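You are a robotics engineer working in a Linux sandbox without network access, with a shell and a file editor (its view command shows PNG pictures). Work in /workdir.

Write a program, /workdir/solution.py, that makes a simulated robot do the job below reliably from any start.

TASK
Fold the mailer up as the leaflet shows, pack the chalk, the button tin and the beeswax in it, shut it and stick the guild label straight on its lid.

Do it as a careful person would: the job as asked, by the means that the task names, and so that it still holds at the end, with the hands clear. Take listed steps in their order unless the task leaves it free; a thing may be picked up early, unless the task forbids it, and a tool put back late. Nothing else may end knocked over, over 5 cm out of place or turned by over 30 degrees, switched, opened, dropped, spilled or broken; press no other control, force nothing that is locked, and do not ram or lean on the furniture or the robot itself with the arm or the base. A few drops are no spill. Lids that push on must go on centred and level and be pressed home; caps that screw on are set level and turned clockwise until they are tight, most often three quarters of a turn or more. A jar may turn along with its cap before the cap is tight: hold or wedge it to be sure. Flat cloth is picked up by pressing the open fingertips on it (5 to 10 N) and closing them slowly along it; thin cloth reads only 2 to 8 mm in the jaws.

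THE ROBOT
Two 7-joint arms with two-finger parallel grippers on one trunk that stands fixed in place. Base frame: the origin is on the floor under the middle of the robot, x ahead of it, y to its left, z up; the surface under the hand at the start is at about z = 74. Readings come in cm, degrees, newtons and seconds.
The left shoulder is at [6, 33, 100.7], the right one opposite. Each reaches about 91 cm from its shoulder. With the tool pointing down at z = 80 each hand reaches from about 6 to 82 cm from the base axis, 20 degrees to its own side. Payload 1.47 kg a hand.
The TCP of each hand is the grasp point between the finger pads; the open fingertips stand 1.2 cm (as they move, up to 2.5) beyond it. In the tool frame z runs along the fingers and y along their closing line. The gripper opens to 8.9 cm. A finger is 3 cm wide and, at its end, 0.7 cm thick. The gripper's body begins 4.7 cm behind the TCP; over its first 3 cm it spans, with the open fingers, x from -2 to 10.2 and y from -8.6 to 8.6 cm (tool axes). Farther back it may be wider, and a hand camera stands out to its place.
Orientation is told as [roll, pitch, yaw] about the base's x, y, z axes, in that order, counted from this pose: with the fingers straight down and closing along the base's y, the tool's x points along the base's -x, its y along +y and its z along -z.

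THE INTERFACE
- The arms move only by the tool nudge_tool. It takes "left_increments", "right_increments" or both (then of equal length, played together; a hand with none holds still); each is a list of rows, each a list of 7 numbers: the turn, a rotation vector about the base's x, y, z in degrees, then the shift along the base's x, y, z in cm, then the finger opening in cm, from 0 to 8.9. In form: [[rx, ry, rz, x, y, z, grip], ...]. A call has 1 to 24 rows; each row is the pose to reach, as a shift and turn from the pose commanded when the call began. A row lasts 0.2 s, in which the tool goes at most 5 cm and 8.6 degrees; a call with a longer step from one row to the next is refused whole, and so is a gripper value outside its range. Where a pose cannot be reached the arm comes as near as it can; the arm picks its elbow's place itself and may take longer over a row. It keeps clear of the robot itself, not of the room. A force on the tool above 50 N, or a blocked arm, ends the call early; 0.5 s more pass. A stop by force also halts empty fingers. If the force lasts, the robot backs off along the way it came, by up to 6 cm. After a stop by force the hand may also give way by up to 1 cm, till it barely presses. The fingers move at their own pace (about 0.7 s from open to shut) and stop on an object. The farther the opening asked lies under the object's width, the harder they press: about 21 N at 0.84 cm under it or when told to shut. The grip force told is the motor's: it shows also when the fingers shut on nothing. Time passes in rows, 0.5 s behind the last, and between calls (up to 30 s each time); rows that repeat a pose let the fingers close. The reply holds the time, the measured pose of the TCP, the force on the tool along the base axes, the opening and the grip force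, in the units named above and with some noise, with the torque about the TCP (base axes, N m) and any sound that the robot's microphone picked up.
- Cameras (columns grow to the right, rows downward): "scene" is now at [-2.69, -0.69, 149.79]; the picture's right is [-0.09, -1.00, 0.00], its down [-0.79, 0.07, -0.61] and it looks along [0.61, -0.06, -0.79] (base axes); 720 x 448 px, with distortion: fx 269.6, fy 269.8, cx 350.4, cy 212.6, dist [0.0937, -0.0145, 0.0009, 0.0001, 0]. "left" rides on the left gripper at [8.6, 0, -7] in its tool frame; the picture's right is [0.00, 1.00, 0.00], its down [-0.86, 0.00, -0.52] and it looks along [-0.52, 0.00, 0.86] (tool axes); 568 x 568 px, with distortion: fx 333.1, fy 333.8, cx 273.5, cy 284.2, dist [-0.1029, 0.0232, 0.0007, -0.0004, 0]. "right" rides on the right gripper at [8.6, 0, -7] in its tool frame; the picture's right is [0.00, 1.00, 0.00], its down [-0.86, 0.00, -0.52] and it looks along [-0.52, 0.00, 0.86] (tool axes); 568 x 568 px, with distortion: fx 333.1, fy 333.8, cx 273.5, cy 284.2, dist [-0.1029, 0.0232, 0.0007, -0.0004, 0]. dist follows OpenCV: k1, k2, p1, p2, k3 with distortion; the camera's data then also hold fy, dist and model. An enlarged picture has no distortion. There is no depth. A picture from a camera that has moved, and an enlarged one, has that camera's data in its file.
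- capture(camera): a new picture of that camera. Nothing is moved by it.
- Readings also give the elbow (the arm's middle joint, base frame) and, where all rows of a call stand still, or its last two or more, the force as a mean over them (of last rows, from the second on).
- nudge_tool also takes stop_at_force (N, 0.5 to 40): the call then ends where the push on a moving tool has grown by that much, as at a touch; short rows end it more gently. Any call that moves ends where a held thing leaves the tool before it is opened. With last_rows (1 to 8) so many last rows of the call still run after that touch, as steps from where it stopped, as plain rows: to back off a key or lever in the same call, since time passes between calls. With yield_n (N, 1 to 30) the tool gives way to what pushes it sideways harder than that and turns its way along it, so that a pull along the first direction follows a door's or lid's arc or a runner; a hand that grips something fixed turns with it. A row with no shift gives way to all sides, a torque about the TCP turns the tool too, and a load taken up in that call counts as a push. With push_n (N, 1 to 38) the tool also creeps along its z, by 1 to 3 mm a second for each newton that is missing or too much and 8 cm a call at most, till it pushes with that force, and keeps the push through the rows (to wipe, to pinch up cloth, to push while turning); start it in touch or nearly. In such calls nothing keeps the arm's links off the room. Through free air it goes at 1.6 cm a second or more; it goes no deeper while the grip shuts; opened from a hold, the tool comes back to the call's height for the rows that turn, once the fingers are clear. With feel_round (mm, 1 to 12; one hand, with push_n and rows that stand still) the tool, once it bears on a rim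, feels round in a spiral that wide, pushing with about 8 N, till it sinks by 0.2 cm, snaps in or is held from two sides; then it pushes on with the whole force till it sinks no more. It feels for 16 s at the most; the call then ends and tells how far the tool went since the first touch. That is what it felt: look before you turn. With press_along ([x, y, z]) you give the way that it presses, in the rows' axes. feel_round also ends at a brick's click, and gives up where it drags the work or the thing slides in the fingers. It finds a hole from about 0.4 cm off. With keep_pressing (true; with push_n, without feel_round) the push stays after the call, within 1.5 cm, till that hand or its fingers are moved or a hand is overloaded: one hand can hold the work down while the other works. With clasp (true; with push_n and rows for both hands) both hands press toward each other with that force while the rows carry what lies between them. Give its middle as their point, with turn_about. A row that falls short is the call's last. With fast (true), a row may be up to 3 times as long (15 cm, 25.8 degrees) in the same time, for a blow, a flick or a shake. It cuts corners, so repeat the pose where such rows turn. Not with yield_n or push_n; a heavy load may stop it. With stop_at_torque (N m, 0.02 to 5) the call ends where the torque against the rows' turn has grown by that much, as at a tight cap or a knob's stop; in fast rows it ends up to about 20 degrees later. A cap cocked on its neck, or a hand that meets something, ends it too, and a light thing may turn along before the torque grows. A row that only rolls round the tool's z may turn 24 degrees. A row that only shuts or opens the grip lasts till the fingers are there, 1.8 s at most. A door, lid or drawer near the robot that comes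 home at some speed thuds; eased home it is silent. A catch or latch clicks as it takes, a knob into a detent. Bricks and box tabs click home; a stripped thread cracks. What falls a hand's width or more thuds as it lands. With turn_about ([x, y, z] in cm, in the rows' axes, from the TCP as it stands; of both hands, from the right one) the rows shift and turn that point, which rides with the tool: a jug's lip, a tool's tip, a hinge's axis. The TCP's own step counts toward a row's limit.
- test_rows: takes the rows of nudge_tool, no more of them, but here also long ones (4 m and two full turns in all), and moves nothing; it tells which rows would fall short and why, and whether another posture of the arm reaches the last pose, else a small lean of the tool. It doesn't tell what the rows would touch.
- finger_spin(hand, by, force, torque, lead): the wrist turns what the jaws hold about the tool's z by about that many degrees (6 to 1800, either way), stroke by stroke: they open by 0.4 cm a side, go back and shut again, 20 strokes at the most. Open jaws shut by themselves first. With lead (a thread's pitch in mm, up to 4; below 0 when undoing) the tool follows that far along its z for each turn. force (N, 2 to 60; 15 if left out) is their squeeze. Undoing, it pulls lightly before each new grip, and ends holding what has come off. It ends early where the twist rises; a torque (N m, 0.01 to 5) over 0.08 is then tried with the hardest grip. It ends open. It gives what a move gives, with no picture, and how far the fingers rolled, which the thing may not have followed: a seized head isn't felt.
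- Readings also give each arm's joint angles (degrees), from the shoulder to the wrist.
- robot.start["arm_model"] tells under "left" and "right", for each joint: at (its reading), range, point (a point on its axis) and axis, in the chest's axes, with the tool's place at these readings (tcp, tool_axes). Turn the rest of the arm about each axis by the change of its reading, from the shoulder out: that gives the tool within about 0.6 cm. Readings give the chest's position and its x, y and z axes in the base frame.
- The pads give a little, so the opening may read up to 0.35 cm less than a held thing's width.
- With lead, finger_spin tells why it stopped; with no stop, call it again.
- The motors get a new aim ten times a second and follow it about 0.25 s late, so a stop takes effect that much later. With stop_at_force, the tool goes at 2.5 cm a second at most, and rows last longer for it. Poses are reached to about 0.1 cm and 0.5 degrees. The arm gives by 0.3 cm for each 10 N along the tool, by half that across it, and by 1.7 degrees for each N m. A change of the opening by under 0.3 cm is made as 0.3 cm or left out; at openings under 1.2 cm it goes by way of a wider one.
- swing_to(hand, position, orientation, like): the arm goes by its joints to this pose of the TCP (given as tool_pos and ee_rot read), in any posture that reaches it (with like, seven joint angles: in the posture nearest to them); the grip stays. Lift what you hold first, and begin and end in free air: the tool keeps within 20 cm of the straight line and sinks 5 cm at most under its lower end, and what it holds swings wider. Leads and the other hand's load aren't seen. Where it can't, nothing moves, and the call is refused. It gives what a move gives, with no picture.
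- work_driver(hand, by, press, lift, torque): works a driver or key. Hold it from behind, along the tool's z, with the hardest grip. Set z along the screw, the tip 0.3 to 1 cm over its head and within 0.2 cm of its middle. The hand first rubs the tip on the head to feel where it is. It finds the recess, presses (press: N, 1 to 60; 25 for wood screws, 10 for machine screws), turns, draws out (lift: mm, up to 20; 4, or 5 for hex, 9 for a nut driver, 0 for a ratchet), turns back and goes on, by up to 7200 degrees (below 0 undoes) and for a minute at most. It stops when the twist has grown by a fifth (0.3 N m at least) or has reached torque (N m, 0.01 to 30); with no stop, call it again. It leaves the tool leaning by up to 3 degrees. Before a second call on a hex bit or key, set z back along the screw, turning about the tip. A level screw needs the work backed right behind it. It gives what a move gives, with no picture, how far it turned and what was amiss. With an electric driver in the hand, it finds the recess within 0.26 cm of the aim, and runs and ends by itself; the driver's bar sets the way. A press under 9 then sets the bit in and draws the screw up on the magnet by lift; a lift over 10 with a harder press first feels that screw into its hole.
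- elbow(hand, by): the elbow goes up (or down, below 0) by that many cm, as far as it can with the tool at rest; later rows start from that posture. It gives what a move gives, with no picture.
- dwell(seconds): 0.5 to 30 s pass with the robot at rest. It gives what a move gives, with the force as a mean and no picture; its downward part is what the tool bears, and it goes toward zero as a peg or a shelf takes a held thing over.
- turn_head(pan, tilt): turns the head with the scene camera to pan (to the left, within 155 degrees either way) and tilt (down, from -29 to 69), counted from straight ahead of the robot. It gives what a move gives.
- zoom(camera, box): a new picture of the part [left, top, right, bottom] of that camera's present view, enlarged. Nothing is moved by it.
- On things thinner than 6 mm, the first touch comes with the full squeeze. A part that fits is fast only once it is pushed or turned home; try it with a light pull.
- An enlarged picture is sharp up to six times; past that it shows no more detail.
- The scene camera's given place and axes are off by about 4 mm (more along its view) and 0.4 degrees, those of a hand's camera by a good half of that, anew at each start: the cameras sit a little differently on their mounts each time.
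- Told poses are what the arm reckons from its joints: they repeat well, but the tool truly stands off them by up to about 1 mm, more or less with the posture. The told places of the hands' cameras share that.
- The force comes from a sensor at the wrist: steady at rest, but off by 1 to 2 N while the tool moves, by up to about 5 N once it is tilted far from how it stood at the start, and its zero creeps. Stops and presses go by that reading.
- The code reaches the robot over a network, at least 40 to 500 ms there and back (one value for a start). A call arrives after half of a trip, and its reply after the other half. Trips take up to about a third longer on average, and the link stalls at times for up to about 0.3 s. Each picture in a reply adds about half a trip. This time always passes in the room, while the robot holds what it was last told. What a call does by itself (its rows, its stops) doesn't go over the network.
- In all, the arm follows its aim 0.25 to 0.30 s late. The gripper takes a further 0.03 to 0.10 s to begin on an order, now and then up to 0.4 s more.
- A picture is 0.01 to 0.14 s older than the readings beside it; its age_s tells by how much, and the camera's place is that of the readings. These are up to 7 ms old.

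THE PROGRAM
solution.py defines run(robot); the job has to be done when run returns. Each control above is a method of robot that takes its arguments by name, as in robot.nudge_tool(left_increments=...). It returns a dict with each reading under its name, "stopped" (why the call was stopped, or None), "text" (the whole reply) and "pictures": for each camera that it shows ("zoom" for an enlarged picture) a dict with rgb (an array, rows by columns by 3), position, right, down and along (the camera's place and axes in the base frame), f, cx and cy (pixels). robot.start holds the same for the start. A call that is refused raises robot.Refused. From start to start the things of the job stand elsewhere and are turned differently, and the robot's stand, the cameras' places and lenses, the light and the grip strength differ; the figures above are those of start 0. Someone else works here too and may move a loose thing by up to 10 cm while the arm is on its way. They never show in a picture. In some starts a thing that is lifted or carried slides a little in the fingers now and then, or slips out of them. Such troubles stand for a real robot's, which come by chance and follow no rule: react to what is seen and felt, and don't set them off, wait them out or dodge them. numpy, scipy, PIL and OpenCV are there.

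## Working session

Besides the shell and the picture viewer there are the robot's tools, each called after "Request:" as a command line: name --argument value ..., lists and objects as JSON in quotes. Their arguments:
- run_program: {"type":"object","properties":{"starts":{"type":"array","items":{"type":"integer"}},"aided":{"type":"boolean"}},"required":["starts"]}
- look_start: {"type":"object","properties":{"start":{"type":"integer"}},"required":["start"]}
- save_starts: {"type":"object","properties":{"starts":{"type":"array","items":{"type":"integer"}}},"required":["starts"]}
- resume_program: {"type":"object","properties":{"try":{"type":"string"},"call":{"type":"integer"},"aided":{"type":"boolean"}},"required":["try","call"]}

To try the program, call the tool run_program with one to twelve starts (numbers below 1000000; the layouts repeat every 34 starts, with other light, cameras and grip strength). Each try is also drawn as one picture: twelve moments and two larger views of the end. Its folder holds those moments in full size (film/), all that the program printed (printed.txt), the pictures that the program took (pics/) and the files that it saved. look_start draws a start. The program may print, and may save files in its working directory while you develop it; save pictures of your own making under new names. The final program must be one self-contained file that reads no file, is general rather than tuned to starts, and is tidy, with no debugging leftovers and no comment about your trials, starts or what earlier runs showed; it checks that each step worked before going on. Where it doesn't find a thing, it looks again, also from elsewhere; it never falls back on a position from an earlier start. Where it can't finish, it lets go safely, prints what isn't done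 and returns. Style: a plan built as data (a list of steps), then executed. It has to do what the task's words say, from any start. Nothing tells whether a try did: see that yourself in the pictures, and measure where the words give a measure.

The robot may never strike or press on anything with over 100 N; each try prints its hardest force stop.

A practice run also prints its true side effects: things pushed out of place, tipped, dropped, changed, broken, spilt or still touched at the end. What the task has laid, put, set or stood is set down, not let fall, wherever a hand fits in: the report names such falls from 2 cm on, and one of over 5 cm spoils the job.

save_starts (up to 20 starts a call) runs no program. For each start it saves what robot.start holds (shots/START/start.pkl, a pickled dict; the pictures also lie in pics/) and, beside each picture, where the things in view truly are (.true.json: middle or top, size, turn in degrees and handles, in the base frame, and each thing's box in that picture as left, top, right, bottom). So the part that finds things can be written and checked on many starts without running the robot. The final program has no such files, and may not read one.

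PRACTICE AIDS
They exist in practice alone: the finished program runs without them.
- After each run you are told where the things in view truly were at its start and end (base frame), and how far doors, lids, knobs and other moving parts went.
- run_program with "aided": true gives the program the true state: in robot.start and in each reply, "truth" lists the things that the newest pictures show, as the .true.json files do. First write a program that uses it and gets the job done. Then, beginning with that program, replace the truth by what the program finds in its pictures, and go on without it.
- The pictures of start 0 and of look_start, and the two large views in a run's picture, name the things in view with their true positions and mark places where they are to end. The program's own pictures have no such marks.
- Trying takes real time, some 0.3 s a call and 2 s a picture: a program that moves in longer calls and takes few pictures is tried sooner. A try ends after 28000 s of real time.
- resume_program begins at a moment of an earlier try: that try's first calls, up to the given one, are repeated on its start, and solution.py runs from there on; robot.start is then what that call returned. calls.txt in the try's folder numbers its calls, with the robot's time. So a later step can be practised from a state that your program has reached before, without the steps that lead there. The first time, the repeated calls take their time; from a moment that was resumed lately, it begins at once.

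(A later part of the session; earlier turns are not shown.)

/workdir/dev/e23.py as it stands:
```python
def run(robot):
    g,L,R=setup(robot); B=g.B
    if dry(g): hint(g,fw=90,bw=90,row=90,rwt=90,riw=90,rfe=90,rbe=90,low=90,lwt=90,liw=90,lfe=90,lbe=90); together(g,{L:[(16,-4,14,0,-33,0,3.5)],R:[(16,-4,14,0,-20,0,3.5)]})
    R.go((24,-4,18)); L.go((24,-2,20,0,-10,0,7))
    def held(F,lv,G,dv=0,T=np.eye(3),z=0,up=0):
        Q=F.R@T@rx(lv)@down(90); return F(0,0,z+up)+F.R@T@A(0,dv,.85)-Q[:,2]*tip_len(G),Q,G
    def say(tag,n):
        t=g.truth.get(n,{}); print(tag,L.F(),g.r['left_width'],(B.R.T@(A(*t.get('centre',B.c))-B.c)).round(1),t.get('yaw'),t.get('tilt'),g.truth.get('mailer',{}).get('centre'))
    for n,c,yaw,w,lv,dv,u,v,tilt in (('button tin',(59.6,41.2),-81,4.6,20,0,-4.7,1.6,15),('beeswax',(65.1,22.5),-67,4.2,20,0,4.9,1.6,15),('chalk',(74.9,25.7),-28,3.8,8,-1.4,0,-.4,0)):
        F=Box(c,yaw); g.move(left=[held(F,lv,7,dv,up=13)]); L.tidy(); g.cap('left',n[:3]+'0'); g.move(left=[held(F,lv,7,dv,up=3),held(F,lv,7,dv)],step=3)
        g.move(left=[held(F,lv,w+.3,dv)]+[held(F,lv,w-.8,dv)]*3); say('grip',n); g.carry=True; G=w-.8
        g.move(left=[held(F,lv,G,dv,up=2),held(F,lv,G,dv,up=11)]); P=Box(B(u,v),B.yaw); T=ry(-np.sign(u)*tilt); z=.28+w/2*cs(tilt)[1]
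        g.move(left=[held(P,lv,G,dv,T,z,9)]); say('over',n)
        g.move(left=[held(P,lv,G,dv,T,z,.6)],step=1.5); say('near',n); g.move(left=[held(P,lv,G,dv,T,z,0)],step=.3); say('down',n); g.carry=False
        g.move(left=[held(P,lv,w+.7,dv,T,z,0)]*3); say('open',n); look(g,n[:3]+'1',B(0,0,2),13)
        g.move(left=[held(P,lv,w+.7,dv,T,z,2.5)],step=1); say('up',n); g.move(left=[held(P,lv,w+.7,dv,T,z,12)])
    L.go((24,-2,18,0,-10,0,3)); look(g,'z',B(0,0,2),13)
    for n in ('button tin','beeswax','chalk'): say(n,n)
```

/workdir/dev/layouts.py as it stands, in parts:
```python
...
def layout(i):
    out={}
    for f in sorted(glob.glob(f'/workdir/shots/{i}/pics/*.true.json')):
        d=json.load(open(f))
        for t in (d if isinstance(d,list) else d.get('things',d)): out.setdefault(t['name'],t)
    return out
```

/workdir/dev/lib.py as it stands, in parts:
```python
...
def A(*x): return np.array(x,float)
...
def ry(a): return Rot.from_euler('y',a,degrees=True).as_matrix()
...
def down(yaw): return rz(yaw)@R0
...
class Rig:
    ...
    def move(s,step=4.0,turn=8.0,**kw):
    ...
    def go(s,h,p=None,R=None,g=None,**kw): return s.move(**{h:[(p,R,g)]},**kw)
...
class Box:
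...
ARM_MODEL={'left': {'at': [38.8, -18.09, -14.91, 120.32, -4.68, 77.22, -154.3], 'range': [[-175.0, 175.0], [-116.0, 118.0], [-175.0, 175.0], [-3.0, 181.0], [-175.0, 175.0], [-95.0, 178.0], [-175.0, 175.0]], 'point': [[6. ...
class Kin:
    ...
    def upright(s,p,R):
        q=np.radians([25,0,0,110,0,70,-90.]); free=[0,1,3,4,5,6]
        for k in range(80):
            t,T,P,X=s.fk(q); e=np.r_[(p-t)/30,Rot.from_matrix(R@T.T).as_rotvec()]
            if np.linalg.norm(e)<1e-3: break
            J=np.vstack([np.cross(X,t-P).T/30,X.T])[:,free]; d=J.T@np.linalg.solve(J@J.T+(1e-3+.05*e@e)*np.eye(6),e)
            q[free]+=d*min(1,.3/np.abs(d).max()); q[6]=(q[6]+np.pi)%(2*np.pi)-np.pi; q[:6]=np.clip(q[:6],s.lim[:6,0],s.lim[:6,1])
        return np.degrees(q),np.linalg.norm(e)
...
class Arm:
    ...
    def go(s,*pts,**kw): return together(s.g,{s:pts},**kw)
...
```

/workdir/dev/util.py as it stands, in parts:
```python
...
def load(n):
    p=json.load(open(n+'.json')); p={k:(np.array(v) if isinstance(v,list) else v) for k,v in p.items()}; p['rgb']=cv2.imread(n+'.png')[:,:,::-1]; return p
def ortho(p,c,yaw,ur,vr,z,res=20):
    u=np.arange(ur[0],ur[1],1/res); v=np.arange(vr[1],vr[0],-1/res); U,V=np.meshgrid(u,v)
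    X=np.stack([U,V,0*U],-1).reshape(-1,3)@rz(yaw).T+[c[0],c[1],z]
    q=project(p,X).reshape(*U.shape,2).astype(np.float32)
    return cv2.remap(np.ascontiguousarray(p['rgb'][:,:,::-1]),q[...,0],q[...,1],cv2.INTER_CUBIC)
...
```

Request:
resume_program --try "041_start36" --call 120 --aided true

```text
start 36: the program ran to its end; ended at 297 s after 43 calls; force stops 0; side effects: swap box on the floor; picture: runs/062_start36/film.png
truly, at the start (base frame, cm): mailer middle [52.9, 1.6, 74.1], turned -90.0 degrees; chalk middle [74.9, 25.7, 74.8], turned -118.0 degrees; mailer inside top [53.3, 1.6, 74.3], turned -90.0 degrees; button tin middle [59.6, 41.2, 74.8], turned 105.0 degrees; beeswax middle [65.1, 22.5, 74.8], turned -157.0 degrees; guild label middle [55.4, -39.6, 81.6], turned -74.0 degrees; mailer right front ear middle [44.7, -9.6, 74.1], turned to -0.0 degrees (shut 90.0, open 0.0); mailer right outer wall middle [52.8, -10.8, 74.1], turned to -0.0 degrees (shut 90.0, open 0.0); mailer right wall top middle [52.7, -14.2, 74.1], turned to -0.0 degrees (shut 90.0, open 0.0); mailer right inner wall middle [52.7, -17.5, 74.1], turned to -0.0 degrees (shut 90.0, open 0.0); mailer front wall middle [44.7, 1.6, 74.1], turned to 0.0 degrees (shut 90.0, open 0.0); mailer right back ear middle [60.8, -9.7, 74.1], turned to 0.0 degrees (shut 90.0, open 0.0); mailer left inner wall middle [53.0, 20.7, 74.1], turned to -0.0 degrees (shut 90.0, open 0.0); mailer left wall top middle [53.0, 17.4, 74.1], turned to -0.0 degrees (shut 90.0, open 0.0); mailer left front ear middle [44.9, 12.9, 74.1], turned to -0.0 degrees (shut 90.0, open 0.0); mailer back wall middle [61.1, 1.5, 74.1], turned to -0.0 degrees (shut 90.0, open 0.0)
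truly, at the end (base frame, cm): chalk middle [66.9, 18.8, 74.8], turned -136.0 degrees; beeswax middle [47.5, -3.4, 74.8], turned -177.0 degrees; guild label middle [55.4, -39.6, 81.6], turned -74.0 degrees; label feeder middle [60.5, -38.1, 77.7], turned -74.0 degrees
truly, parts that move: mailer right front ear turns from 90 (shut) to 0 (open) degrees: -0 at the start, -0 to 89.4 on the way, 89.4 at the end; mailer right outer wall turns from 90 (shut) to 0 (open) degrees: -0 at the start, -0 to 89.6 on the way, 89.6 at the end; mailer right wall top turns from 90 (shut) to 0 (open) degrees: -0 at the start, -0 to 91.1 on the way, 90.6 at the end; mailer right inner wall turns from 90 (shut) to 0 (open) degrees: -0 at the start, -0 to 88.7 on the way, 88.7 at the end; mailer front wall turns from 90 (shut) to 0 (open) degrees: 0 at the start, 0 to 90.1 on the way, 90.1 at the end; mailer right back ear turns from 90 (shut) to 0 (open) degrees: 0 at the start, 0 to 0 on the way, 0 at the end; mailer left inner wall turns from 90 (shut) to 0 (open) degrees: -0 at the start, -0 to 85.6 on the way, 85.3 at the end; mailer left wall top turns from 90 (shut) to 0 (open) degrees: -0 at the start, -0 to 95.2 on the way, 94 at the end
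   tidy left [  95.  -35.  -99.  124.  -56.   41. -142.] [  -9.    6.    0.  129.   -0.   24. -179.]
grip [-0.4 -0.   0.3] 4.56 [-39.3  13.9   1.1] 105.0 0 [46.0, 1.7, 74.1]
over [ 0.1  0.  -0.5] 4.56 [-4.5  1.5 10.9] 96.0 15 [45.5, -3.1, 74.1]
near [ 3.1  0.3 22. ] 4.52 [-3.4  1.8  6.6] 106.0 19 [46.2, -3.0, 76.0]
down [ 2.2  1.2 17.3] 4.88 [-3.3  1.8  6.4] 107.0 29 [46.2, -3.1, 75.9]
open [-0.1 -0.   0.2] 5.28 [-3.5  1.4  2.5] -178.0 90 [46.2, -2.4, 74.1]
up [-0.2 -0.   0. ] 5.28 [-3.5  1.4  2.5] -178.0 90 [46.2, -2.4, 74.1]
   tidy left [ -18.   22.   34.  110.  -38.   41. -118.] [  13.   18.    0.  111.  -20.   36. -129.]
grip [-0.   0.  -0.3] 4.16 [-20.5  19.2   1.1] -157.0 0 [46.1, -2.4, 74.1]
over [-0.   0.3 -0.3] 4.16 [ 4.5  1.5 10.9] -179.0 15 [39.9, -7.4, 74.5]
near [-0.6 -1.  12.5] 4.16 [4.8 1.5 3.2] -180.0 15 [38.9, -9.0, 74.1]
down [ 2.4 -2.5 21.3] 4.16 [4.9 1.5 3.1] -180.0 15 [38.9, -9.0, 74.2]
open [ 3.2 -3.2 23.5] 4.84 [5.1 1.5 0.8] -177.0 0 [38.9, -9.0, 74.2]
up [-0.1  0.2  0.3] 4.84 [5.1 1.5 0.8] -177.0 0 [39.2, -9.1, 74.3]
grip [ 0.  -0.2 -0.2] 3.8 [-23.6  29.1   1.1] -118.0 0 [38.8, -9.3, 74.1]
   >> stopped in row 5 (left hand): the held thing left the tool; the commanded p heard: thud
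over [ 0.  -0.1  0.1] 3.0 [-16.9  21.    0.8] -136.0 0 [38.8, -9.3, 74.1]
   >>  heard: thud
near [-0.1 -0.   0.2] 3.0 [-16.9  21.    0.8] -136.0 0 [25.5, -24.0, 0.1]
down [-0.1 -0.3 -0.1] 3.0 [-16.9  21.    0.8] -136.0 0 [25.5, -24.0, 0.1]
open [-0.2 -0.3  0. ] 4.52 [-16.9  21.    0.8] -136.0 0 [25.5, -24.0, 0.1]
up [-0.1 -0.2 -0.3] 4.52 [-16.9  21.    0.8] -136.0 0 [25.5, -24.0, 0.1]
button tin [-0.2 -0.2  0.1] 2.92 [0. 0. 0.] None None [25.5, -24.0, 0.1]
beeswax [-0.2 -0.2  0.1] 2.92 [5.1 1.5 0.8] -177.0 0 [25.5, -24.0, 0.1]
chalk [-0.2 -0.2  0.1] 2.92 [-16.9  21.    0.8] -136.0 0 [25.5, -24.0, 0.1]
```

```bash
cd /workdir; dev/pr 062 140 | head -12; dev/sheet 062 4 400 '???[01]' z 2>&1 | tail -1
```

```text
   tidy left [  95.  -35.  -99.  124.  -56.   41. -142.] [  -9.    6.    0.  129.   -0.   24. -179.]
grip [-0.4 -0.   0.3] 4.56 [-39.3  13.9   1.1] 105.0 0 [46.0, 1.7, 74.1]
over [ 0.1  0.  -0.5] 4.56 [-4.5  1.5 10.9] 96.0 15 [45.5, -3.1, 74.1]
near [ 3.1  0.3 22. ] 4.52 [-3.4  1.8  6.6] 106.0 19 [46.2, -3.0, 76.0]
down [ 2.2  1.2 17.3] 4.88 [-3.3  1.8  6.4] 107.0 29 [46.2, -3.1, 75.9]
open [-0.1 -0.   0.2] 5.28 [-3.5  1.4  2.5] -178.0 90 [46.2, -2.4, 74.1]
up [-0.2 -0.   0. ] 5.28 [-3.5  1.4  2.5] -178.0 90 [46.2, -2.4, 74.1]
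   tidy left [ -18.   22.   34.  110.  -38.   41. -118.] [  13.   18.    0.  111.  -20.   36. -129.]
grip [-0.   0.  -0.3] 4.16 [-20.5  19.2   1.1] -157.0 0 [46.1, -2.4, 74.1]
over [-0.   0.3 -0.3] 4.16 [ 4.5  1.5 10.9] -179.0 15 [39.9, -7.4, 74.5]
near [-0.6 -1.  12.5] 4.16 [4.8 1.5 3.2] -180.0 15 [38.9, -9.0, 74.1]
down [ 2.4 -2.5 21.3] 4.16 [4.9 1.5 3.1] -180.0 15 [38.9, -9.0, 74.2]
/workdir/runs/062_start36 7
```

```bash
cd /workdir; python3 - <<'E'
s=open('dev/e23.py').read()
s=s.replace("(59.6,41.2),-81","(59.6,41.2),-45")
s=s.replace("        g.move(left=[held(P,lv,G,dv,T,z,9)]); say","        side=Box(B(-25,-1),B.yaw+15); g.move(left=[held(side,lv,G,dv,up=11),held(Box(B(-12,-1),B.yaw),lv,G,dv,T,z,10),held(Box(B(u,-.5),B.yaw),lv,G,dv,T,z,9),held(P,lv,G,dv,T,z,6)]); say")
s=s.replace("g.move(left=[held(P,lv,w+.7,dv,T,z,12)])","g.move(left=[held(P,lv,w+.7,dv,T,z,6),held(Box(B(u,-1),B.yaw),lv,w+.7,dv,T,z,10),held(side,lv,w+.7,dv,up=12)])")
s=s.replace("L.go((24,-2,20,0,-10,0,7))","L.go((24,-2,20,0,-10,30,7))").replace("L.go((24,-2,18,0,-10,0,3)); ","")
open('dev/e23.py','w').write(s)
E
dev/mk dev/steps.py dev/e23.py; dev/dry 46.1 1.6 -89.4 | grep "#\|time\|tidy"
```

```text
ok
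   tidy left [  54.   17.  -61.  125.    3.   32. -141.] [  -5.    9.    0.  124.  -23.   34. -122.]
    #13 t=22 lcard(0.9, 'link', 'lwt')
    #14 t=24 lcard(0.6, 'link', 'lwt')
    #20 t=32 lcard(0.7, 'cam', 'llw')
    #22 t=35 lcard(0.8, 'cam', 'llw')
    #25 t=41 lcard(0.8, 'link', 'rwt')
    #26 t=43 lcard(0.5, 'link', 'riw')
time 68 calls 42
```

Request:
resume_program --try "041_start36" --call 120 --aided true

```text
start 36: the program ran to its end; ended at 295 s after 41 calls; force stops 0; side effects: none; picture: runs/063_start36/film.png
truly, at the start (base frame, cm): mailer middle [52.9, 1.6, 74.1], turned -90.0 degrees; chalk middle [74.9, 25.7, 74.8], turned -118.0 degrees; mailer inside top [53.3, 1.6, 74.3], turned -90.0 degrees; button tin middle [59.6, 41.2, 74.8], turned 105.0 degrees; beeswax middle [65.1, 22.5, 74.8], turned -157.0 degrees; guild label middle [55.4, -39.6, 81.6], turned -74.0 degrees; mailer right front ear middle [44.7, -9.6, 74.1], turned to -0.0 degrees (shut 90.0, open 0.0); mailer right outer wall middle [52.8, -10.8, 74.1], turned to -0.0 degrees (shut 90.0, open 0.0); mailer right wall top middle [52.7, -14.2, 74.1], turned to -0.0 degrees (shut 90.0, open 0.0); mailer right inner wall middle [52.7, -17.5, 74.1], turned to -0.0 degrees (shut 90.0, open 0.0); mailer front wall middle [44.7, 1.6, 74.1], turned to 0.0 degrees (shut 90.0, open 0.0); mailer right back ear middle [60.8, -9.7, 74.1], turned to 0.0 degrees (shut 90.0, open 0.0); mailer left inner wall middle [53.0, 20.7, 74.1], turned to -0.0 degrees (shut 90.0, open 0.0); mailer left wall top middle [53.0, 17.4, 74.1], turned to -0.0 degrees (shut 90.0, open 0.0); mailer left front ear middle [44.9, 12.9, 74.1], turned to -0.0 degrees (shut 90.0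, open 0.0); mailer back wall middle [61.1, 1.5, 74.1], turned to -0.0 degrees (shut 90.0, open 0.0)
truly, at the end (base frame, cm): mailer middle [46.0, 1.7, 74.1], turned -90.0 degrees; chalk middle [45.4, 1.6, 75.1], turned -180.0 degrees; mailer inside top [46.4, 1.7, 74.3], turned -90.0 degrees; button tin middle [47.4, 6.4, 75.1], turned 60.0 degrees; beeswax middle [47.6, -3.1, 75.1], turned -179.0 degrees; guild label middle [55.4, -39.6, 81.6], turned -74.0 degrees; mailer left lid wing middle [51.0, 12.2, 85.2], turned to 0.7 degrees (shut 90.0, open 0.0); mailer left wall top middle [45.9, 10.7, 80.2], turned to 93.7 degrees (shut 90.0, open 0.0); mailer right lid wing middle [51.1, -8.7, 85.3], turned to 0.7 degrees (shut 90.0, open 0.0); mailer left outer wall middle [45.9, 11.1, 77.2], turned to 89.6 degrees (shut 90.0, open 0.0); mailer left front ear middle [43.1, 10.7, 77.1], turned to 89.4 degrees (shut 90.0, open 0.0); mailer left inner wall middle [46.0, 10.3, 77.2], turned to 85.6 degrees (shut 90.0, open 0.0); mailer right wall top middle [46.1, -7.3, 80.2], turned to 91.1 degrees (shut 90.0, open 0.0); mailer right front ear middle [43.2, -7.3, 77.1], turned to 89.4 degrees (shut 90.0, open 0.0); mailer right outer wall middle [46.1, -7.6, 77.2], turned to 89.5 degrees (shut 90.0, open 0.0); mailer right inner wall middle [46.1, -6.9, 77.3], turned to 88.2 degrees (shut 90.0, open 0.0)
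truly, parts that move: mailer right front ear turns from 90 (shut) to 0 (open) degrees: -0 at the start, -0 to 89.4 on the way, 89.4 at the end; mailer right outer wall turns from 90 (shut) to 0 (open) degrees: -0 at the start, -0 to 89.5 on the way, 89.5 at the end; mailer right wall top turns from 90 (shut) to 0 (open) degrees: -0 at the start, -0 to 91.1 on the way, 91.1 at the end; mailer right inner wall turns from 90 (shut) to 0 (open) degrees: -0 at the start, -0 to 88.2 on the way, 88.2 at the end; mailer front wall turns from 90 (shut) to 0 (open) degrees: 0 at the start, 0 to 90.1 on the way, 90.1 at the end; mailer right back ear turns from 90 (shut) to 0 (open) degrees: 0 at the start, 0 to 0 on the way, 0 at the end; mailer left inner wall turns from 90 (shut) to 0 (open) degrees: -0 at the start, -0 to 85.6 on the way, 85.6 at the end; mailer left wall top turns from 90 (shut) to 0 (open) degrees: -0 at the start, -0 to 93.7 on the way, 93.7 at the end
   tidy left [  35.   11.  -41.  124.  -10.   32. -132.] [  -5.    9.    0.  124.  -23.   34. -122.]
grip [-0.2 -0.  -0.1] 4.6 [-39.4  13.8   1. ] 105.0 0 [46.0, 1.7, 74.1]
over [-0.3 -0.1  0.4] 4.6 [-4.3  1.4  7.9] 59.0 15 [46.0, 1.7, 74.1]
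near [-0.4 -0.  -0.4] 4.6 [-4.4  1.4  2.5] 59.0 15 [46.0, 1.7, 74.1]
down [-0.2 -0.   0.1] 4.6 [-4.4  1.4  1.9] 59.0 15 [46.0, 1.7, 74.1]
open [-0.   0.   0.2] 5.28 [-4.7  1.4  1.1] 60.0 0 [46.0, 1.7, 74.1]
up [-0.   0.1  0. ] 5.28 [-4.7  1.4  1.1] 60.0 0 [46.0, 1.7, 74.1]
grip [-0.2  0.2 -0.3] 4.16 [-20.5  19.2   1.1] -157.0 0 [46.0, 1.7, 74.1]
over [-0.1 -0.1 -0.2] 4.16 [4.7 1.5 7.9] -179.0 15 [46.0, 1.7, 74.1]
near [-0.3 -0.1  0.1] 4.16 [4.7 1.6 2.5] -179.0 15 [46.0, 1.7, 74.1]
down [-0.   0.3  0.1] 4.16 [4.7 1.6 1.9] -179.0 15 [46.0, 1.7, 74.1]
open [-0.3 -0.   0.2] 4.84 [4.8 1.6 1.1] -179.0 0 [46.0, 1.7, 74.1]
up [-0.4 -0.   0. ] 4.84 [4.8 1.6 1.1] -179.0 0 [46.0, 1.7, 74.1]
grip [ 0.  -0.3 -0.2] 3.8 [-23.6  29.1   1. ] -118.0 0 [46.0, 1.7, 74.1]
over [-0.5  0.2 -0.2] 3.8 [ 0.1 -0.5  7.5] -180.0 0 [46.0, 1.7, 74.1]
near [-0.3 -0.1  0. ] 3.8 [-0.1 -0.5  1.7] -179.0 0 [46.0, 1.7, 74.1]
down [ 0.  -0.1 -0.2] 3.8 [ 0.1 -0.6  1.3] -180.0 0 [46.0, 1.7, 74.1]
open [-0.1 -0.1  0.2] 4.48 [ 0.1 -0.6  1.1] -180.0 0 [46.0, 1.7, 74.1]
up [ 0.  -0.3 -0.1] 4.48 [ 0.1 -0.6  1.1] -180.0 0 [46.0, 1.7, 74.1]
button tin [ 0.3 -0.2 -0.1] 4.48 [-4.7  1.4  1.1] 60.0 0 [46.0, 1.7, 74.1]
beeswax [ 0.3 -0.2 -0.1] 4.48 [4.8 1.6 1.1] -179.0 0 [46.0, 1.7, 74.1]
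chalk [ 0.3 -0.2 -0.1] 4.48 [ 0.1 -0.6  1.1] -180.0 0 [46.0, 1.7, 74.1]
```

```bash
cd /workdir; dev/sheet 063 4 400 '???[01]' z 2>&1 | tail -1
```

```text
/workdir/runs/063_start36 7
```

View /tmp/s.png

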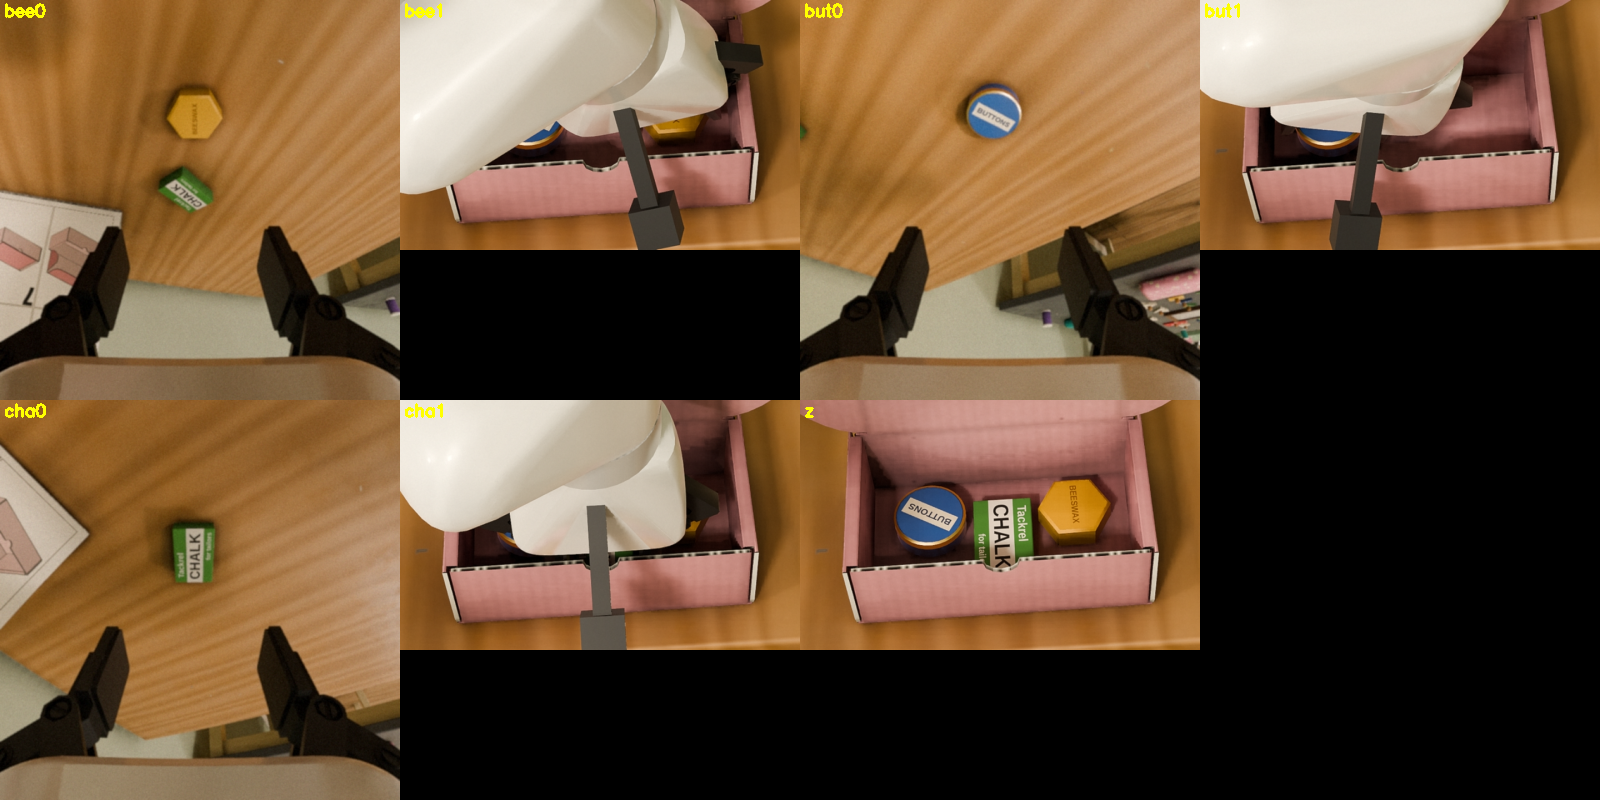

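```bash
cd /workdir
python3 - <<'E'
import sys; sys.path.insert(0,'dev')
from util import *; from layouts import *
ims=[]
for i in range(0,34):
    p=load(glob.glob(f'shots/{i}/pics/*scene.png')[0][:-4])
    im=ortho(p,(0,0),-90,(-70,70),(25,105),74,res=2.2); cv2.putText(im,str(i),(3,14),0,.5,(0,255,255),2); ims.append(im)
ims+=[ims[0]*0]
cv2.imwrite('/tmp/s.png',np.vstack([np.hstack(ims[i:i+5]) for i in range(0,35,5)]))
E
```

```text
(no output)
```

View /tmp/s.png

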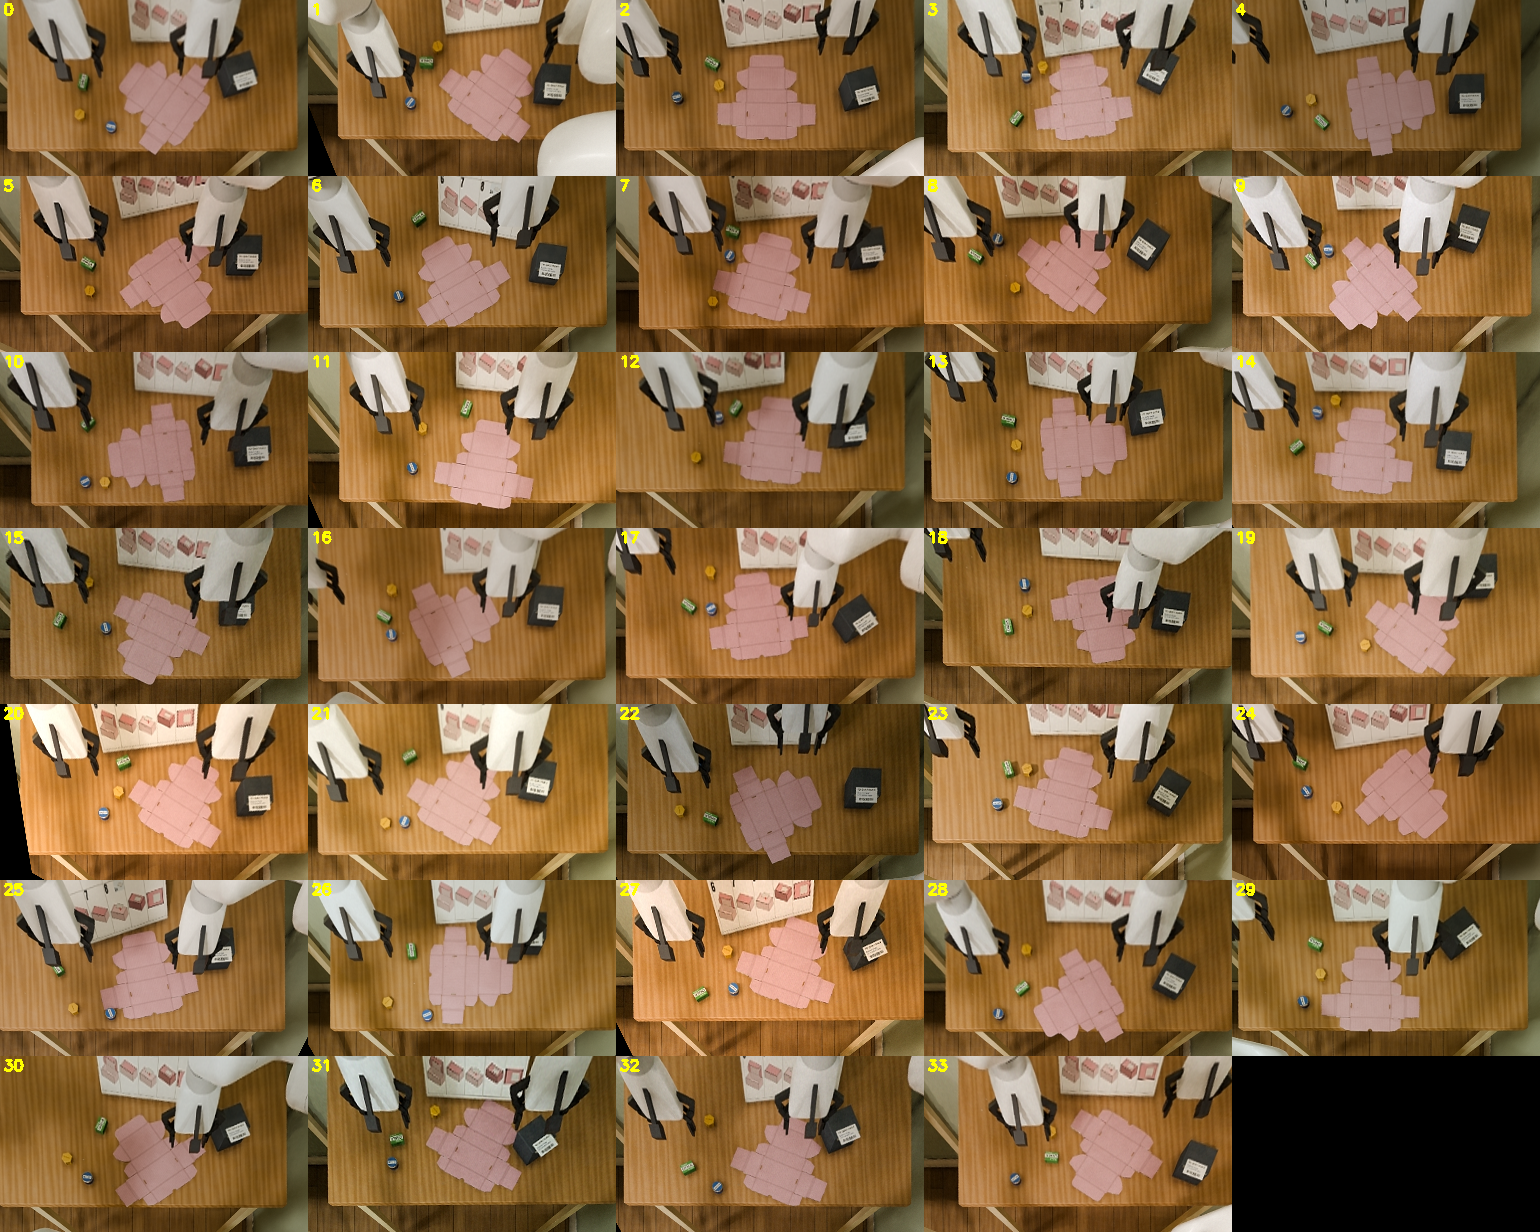

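```bash
cd /workdir; cat > /tmp/r.py <<'E'
import sys,pickle; sys.path.insert(0,'/workdir/dev')
from lib import *; from layouts import layout
S={'left':A(6,33),'right':A(6,-33)}
for i in range(34):
    l=layout(i); m=l['mailer']; B=Box(m['centre'],m['yaw']); d=(m['yaw']+270)%360-180; o=[]
    for s in (1,-1):
        for k in (1,-1):
            a,b=B(-s*18,k*8.4)[:2],B(s*18,-k*8.4)[:2]; e=a-b; psi=np.degrees(np.arctan2(-e[0],e[1]))
            if abs(psi)<85: o.append((round(max(np.linalg.norm(a-S['left']),np.linalg.norm(b-S['right']))),round(psi)))
    it=[(n[:3],l[n]['centre'][:2],round(np.linalg.norm(A(*l[n]['centre'][:2])-S['left']))) for n in ('chalk','button tin','beeswax') if n in l]
    st=pickle.load(open(f'/workdir/shots/{i}/start.pkl','rb'))
    print(i,m['centre'][:2],round(d),sorted(o),'|',max(it,key=lambda x:x[2]),min(x[1][1] for x in it),st['head pan, tilt'],round(st['pictures']['scene']['f']),A(*st['chest position']))
k=Kin(ARM_MODEL['left'],A(0,0,100.71))
for lean in (0,8,16,24,32):
    R=ry(-lean)@down(0); r=60
    while k.upright(A(6+r,33,74)-R[:,2]*2.45,R)[1]<2e-3: r+=1
    print(lean,r-1,k.upright(A(6+r-3,33,74)-R[:,2]*2.45,R)[0].round())
E
python3 /tmp/r.py
```

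```text
0 [55.6, -10.1] 54 [(59, 29), (72, 79)] | ('cha', [67.1, 31.0], 61) 18.7 [-5.3, 52.5] 270 [ -0.     0.   100.71]
1 [56.4, -10.1] -36 [(59, -11), (76, -61)] | ('bee', [81.5, 10.7], 79) 10.7 [-9.7, 49.8] 361 [ 1.000e-02 -1.000e-02  1.007e+02]
2 [52.9, 1.6] 0 [(57, -25), (58, 25)] | ('cha', [74.9, 25.7], 69) 22.5 [1.2, 49.4] 272 [ 2.0000e-02 -1.0000e-02  1.0072e+02]
3 [54.0, -1.5] 7 [(56, -18), (60, 32)] | ('bee', [74.5, 16.7], 70) 16.7 [-1.3, 49.7] 274 [-1.000e-02  1.000e-02  1.007e+02]
4 [56.6, 5.3] -81 [(69, -56), (77, 74)] | ('bee', [58.8, 33.4], 53) 28.9 [-0.6, 53.4] 347 [1.0000e-02 0.0000e+00 1.0071e+02]
5 [60.5, -4.8] -145 [(59, 10), (74, 60)] | ('but', [77.0, 28.0], 71) 28.0 [-1.1, 49.0] 271 [-1.0000e-02 -0.0000e+00  1.0072e+02]
6 [52.2, -0.5] 30 [(50, 5), (66, 55)] | ('cha', [85.8, 19.9], 81) 19.9 [0.8, 48.8] 340 [-1.0000e-02 -1.0000e-02  1.0072e+02]
7 [53.4, 4.1] -15 [(54, 10), (62, -40)] | ('cha', [80.2, 17.0], 76) 17.0 [-10.3, 51.3] 288 [-2.000e-02 -1.000e-02  1.007e+02]
8 [58.0, 6.8] -38 [(57, -13), (72, -63)] | ('but', [73.5, 35.1], 68) 27.6 [3.9, 49.1] 328 [  0.    -0.   100.68]
9 [58.3, 2.2] 133 [(61, -22), (75, -72)] | ('bee', [80.5, 30.9], 75) 26.2 [2.9, 48.5] 312 [-1.0000e-02  1.0000e-02  1.0069e+02]
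10 [60.6, -6.2] 98 [(77, -57), (77, 73)] | ('cha', [73.2, 29.6], 67) 21.9 [-4.3, 50.8] 304 [-1.000e-02 -1.000e-02  1.007e+02]
11 [46.7, -9.6] -10 [(46, 15), (58, -35)] | ('cha', [78.0, -1.7], 80) -1.7 [-10.1, 51.0] 324 [ 0.0000e+00 -1.0000e-02  1.0071e+02]
12 [56.9, -1.2] -7 [(58, 18), (64, -32)] | ('cha', [78.1, 15.3], 74) 15.3 [-2.9, 48.7] 273 [ 1.0000e-02 -0.0000e+00  1.0068e+02]
13 [60.9, 4.7] -85 [(74, -60), (80, 70)] | ('cha', [71.9, 30.4], 66) 27.0 [1.9, 50.3] 332 [1.0000e-02 1.0000e-02 1.0069e+02]
14 [52.7, 9.4] -6 [(57, -31), (58, 19)] | ('bee', [82.0, 21.3], 77) 21.3 [-2.1, 49.7] 341 [ 1.0000e-02 -0.0000e+00  1.0071e+02]
15 [60.8, -3.0] 154 [(57, -1), (74, -51)] | ('bee', [78.9, 29.7], 73) 21.9 [5.8, 47.8] 271 [-1.0000e-02  0.0000e+00  1.0071e+02]
16 [59.7, 9.7] -66 [(67, -41)] | ('bee', [77.2, 31.5], 71) 31.5 [1.3, 48.3] 301 [-0.0000e+00  1.0000e-02  1.0068e+02]
17 [57.2, 5.5] 7 [(58, -18), (65, 32)] | ('bee', [83.4, 26.9], 78) 26.6 [-3.8, 47.3] 309 [1.0000e-02 0.0000e+00 1.0069e+02]
18 [70.6, -10.2] -171 [(74, -16), (76, 34)] | ('but', [77.4, 23.6], 72) 22.3 [-2.5, 47.1] 286 [1.0000e-02 0.0000e+00 1.0068e+02]
19 [54.1, -11.5] -37 [(58, -12), (74, -62)] | ('cha', [58.0, 26.5], 52) 8.8 [4.4, 53.8] 338 [-1.000e-02 -2.000e-02  1.007e+02]
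20 [54.7, -9.4] -32 [(56, -7), (73, -57)] | ('cha', [77.3, 13.5], 74) 13.5 [-27.1, 52.5] 284 [ -0.    0.  100.7]
21 [55.7, 3.9] -31 [(53, -6), (69, -56)] | ('cha', [79.7, 23.5], 74) 23.5 [3.7, 48.7] 314 [ -0.     0.   100.73]
22 [54.4, 4.9] -66 [(63, -41)] | ('but', [74.9, 30.6], 69) 27.6 [-2.3, 52.1] 346 [-1.000e-02 -1.000e-02  1.007e+02]
23 [57.3, 6.7] -15 [(58, 10), (65, -40)] | ('bee', [73.8, 22.6], 69) 22.6 [-3.9, 49.4] 269 [ 1.0000e-02 -0.0000e+00  1.0069e+02]
24 [67.9, -4.9] -138 [(68, 17), (83, 67)] | ('cha', [77.3, 38.8], 72) 22.3 [4.9, 46.7] 288 [-1.0000e-02  1.0000e-02  1.0072e+02]
25 [55.3, 1.7] 12 [(55, -13), (64, 37)] | ('cha', [64.7, 43.2], 60) 19.2 [3.7, 51.6] 376 [  0.     0.   100.71]
26 [62.0, 3.9] -92 [(77, -67), (79, 63)] | ('cha', [72.3, 23.1], 67) 15.9 [0.3, 51.6] 377 [-0.0000e+00  1.0000e-02  1.0069e+02]
27 [60.8, -7.5] -20 [(57, 5), (74, -45)] | ('bee', [71.8, 18.0], 67) 15.5 [-6.2, 49.9] 351 [ 0.000e+00 -1.000e-02  1.007e+02]
28 [53.1, -5.9] 119 [(63, -36)] | ('bee', [73.3, 23.2], 68) 23.2 [0.2, 43.7] 275 [2.0000e-02 0.0000e+00 1.0072e+02]
29 [47.7, 6.0] -1 [(51, -26), (54, 24)] | ('cha', [74.9, 30.4], 69) 28.0 [-1.9, 50.5] 290 [1.0000e-02 0.0000e+00 1.0071e+02]
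30 [53.2, -3.1] 35 [(52, 10), (67, 60)] | ('cha', [73.0, 23.7], 68) 23.7 [4.1, 50.8] 284 [ 0.000e+00 -1.000e-02  1.007e+02]
31 [57.4, -5.3] -28 [(56, -3), (72, -53)] | ('bee', [77.8, 11.7], 75) 11.7 [-3.4, 42.1] 275 [-3.0000e-02 -0.0000e+00  1.0069e+02]
32 [51.1, -4.8] -22 [(48, 3), (64, -47)] | ('bee', [74.4, 26.6], 69) 22.9 [-1.1, 52.3] 364 [-1.000e-02  0.000e+00  1.007e+02]
33 [64.7, -16.5] 147 [(68, -8), (85, -58)] | ('bee', [69.6, 13.0], 67) 12.8 [-6.0, 50.8] 276 [1.0000e-02 0.0000e+00 1.0069e+02]
0 72 [   0.   62.    0.   55.    0.   63. -180.]
8 76 [   0.   64.    0.   53.    0.   55. -180.]
16 79 [   0.   65.    0.   56.   -0.   44. -180.]
24 82 [   0.   67.    0.   56.   -0.   33. -180.]
32 85 [  -0.   70.    0.   53.   -0.   24. -180.]
```

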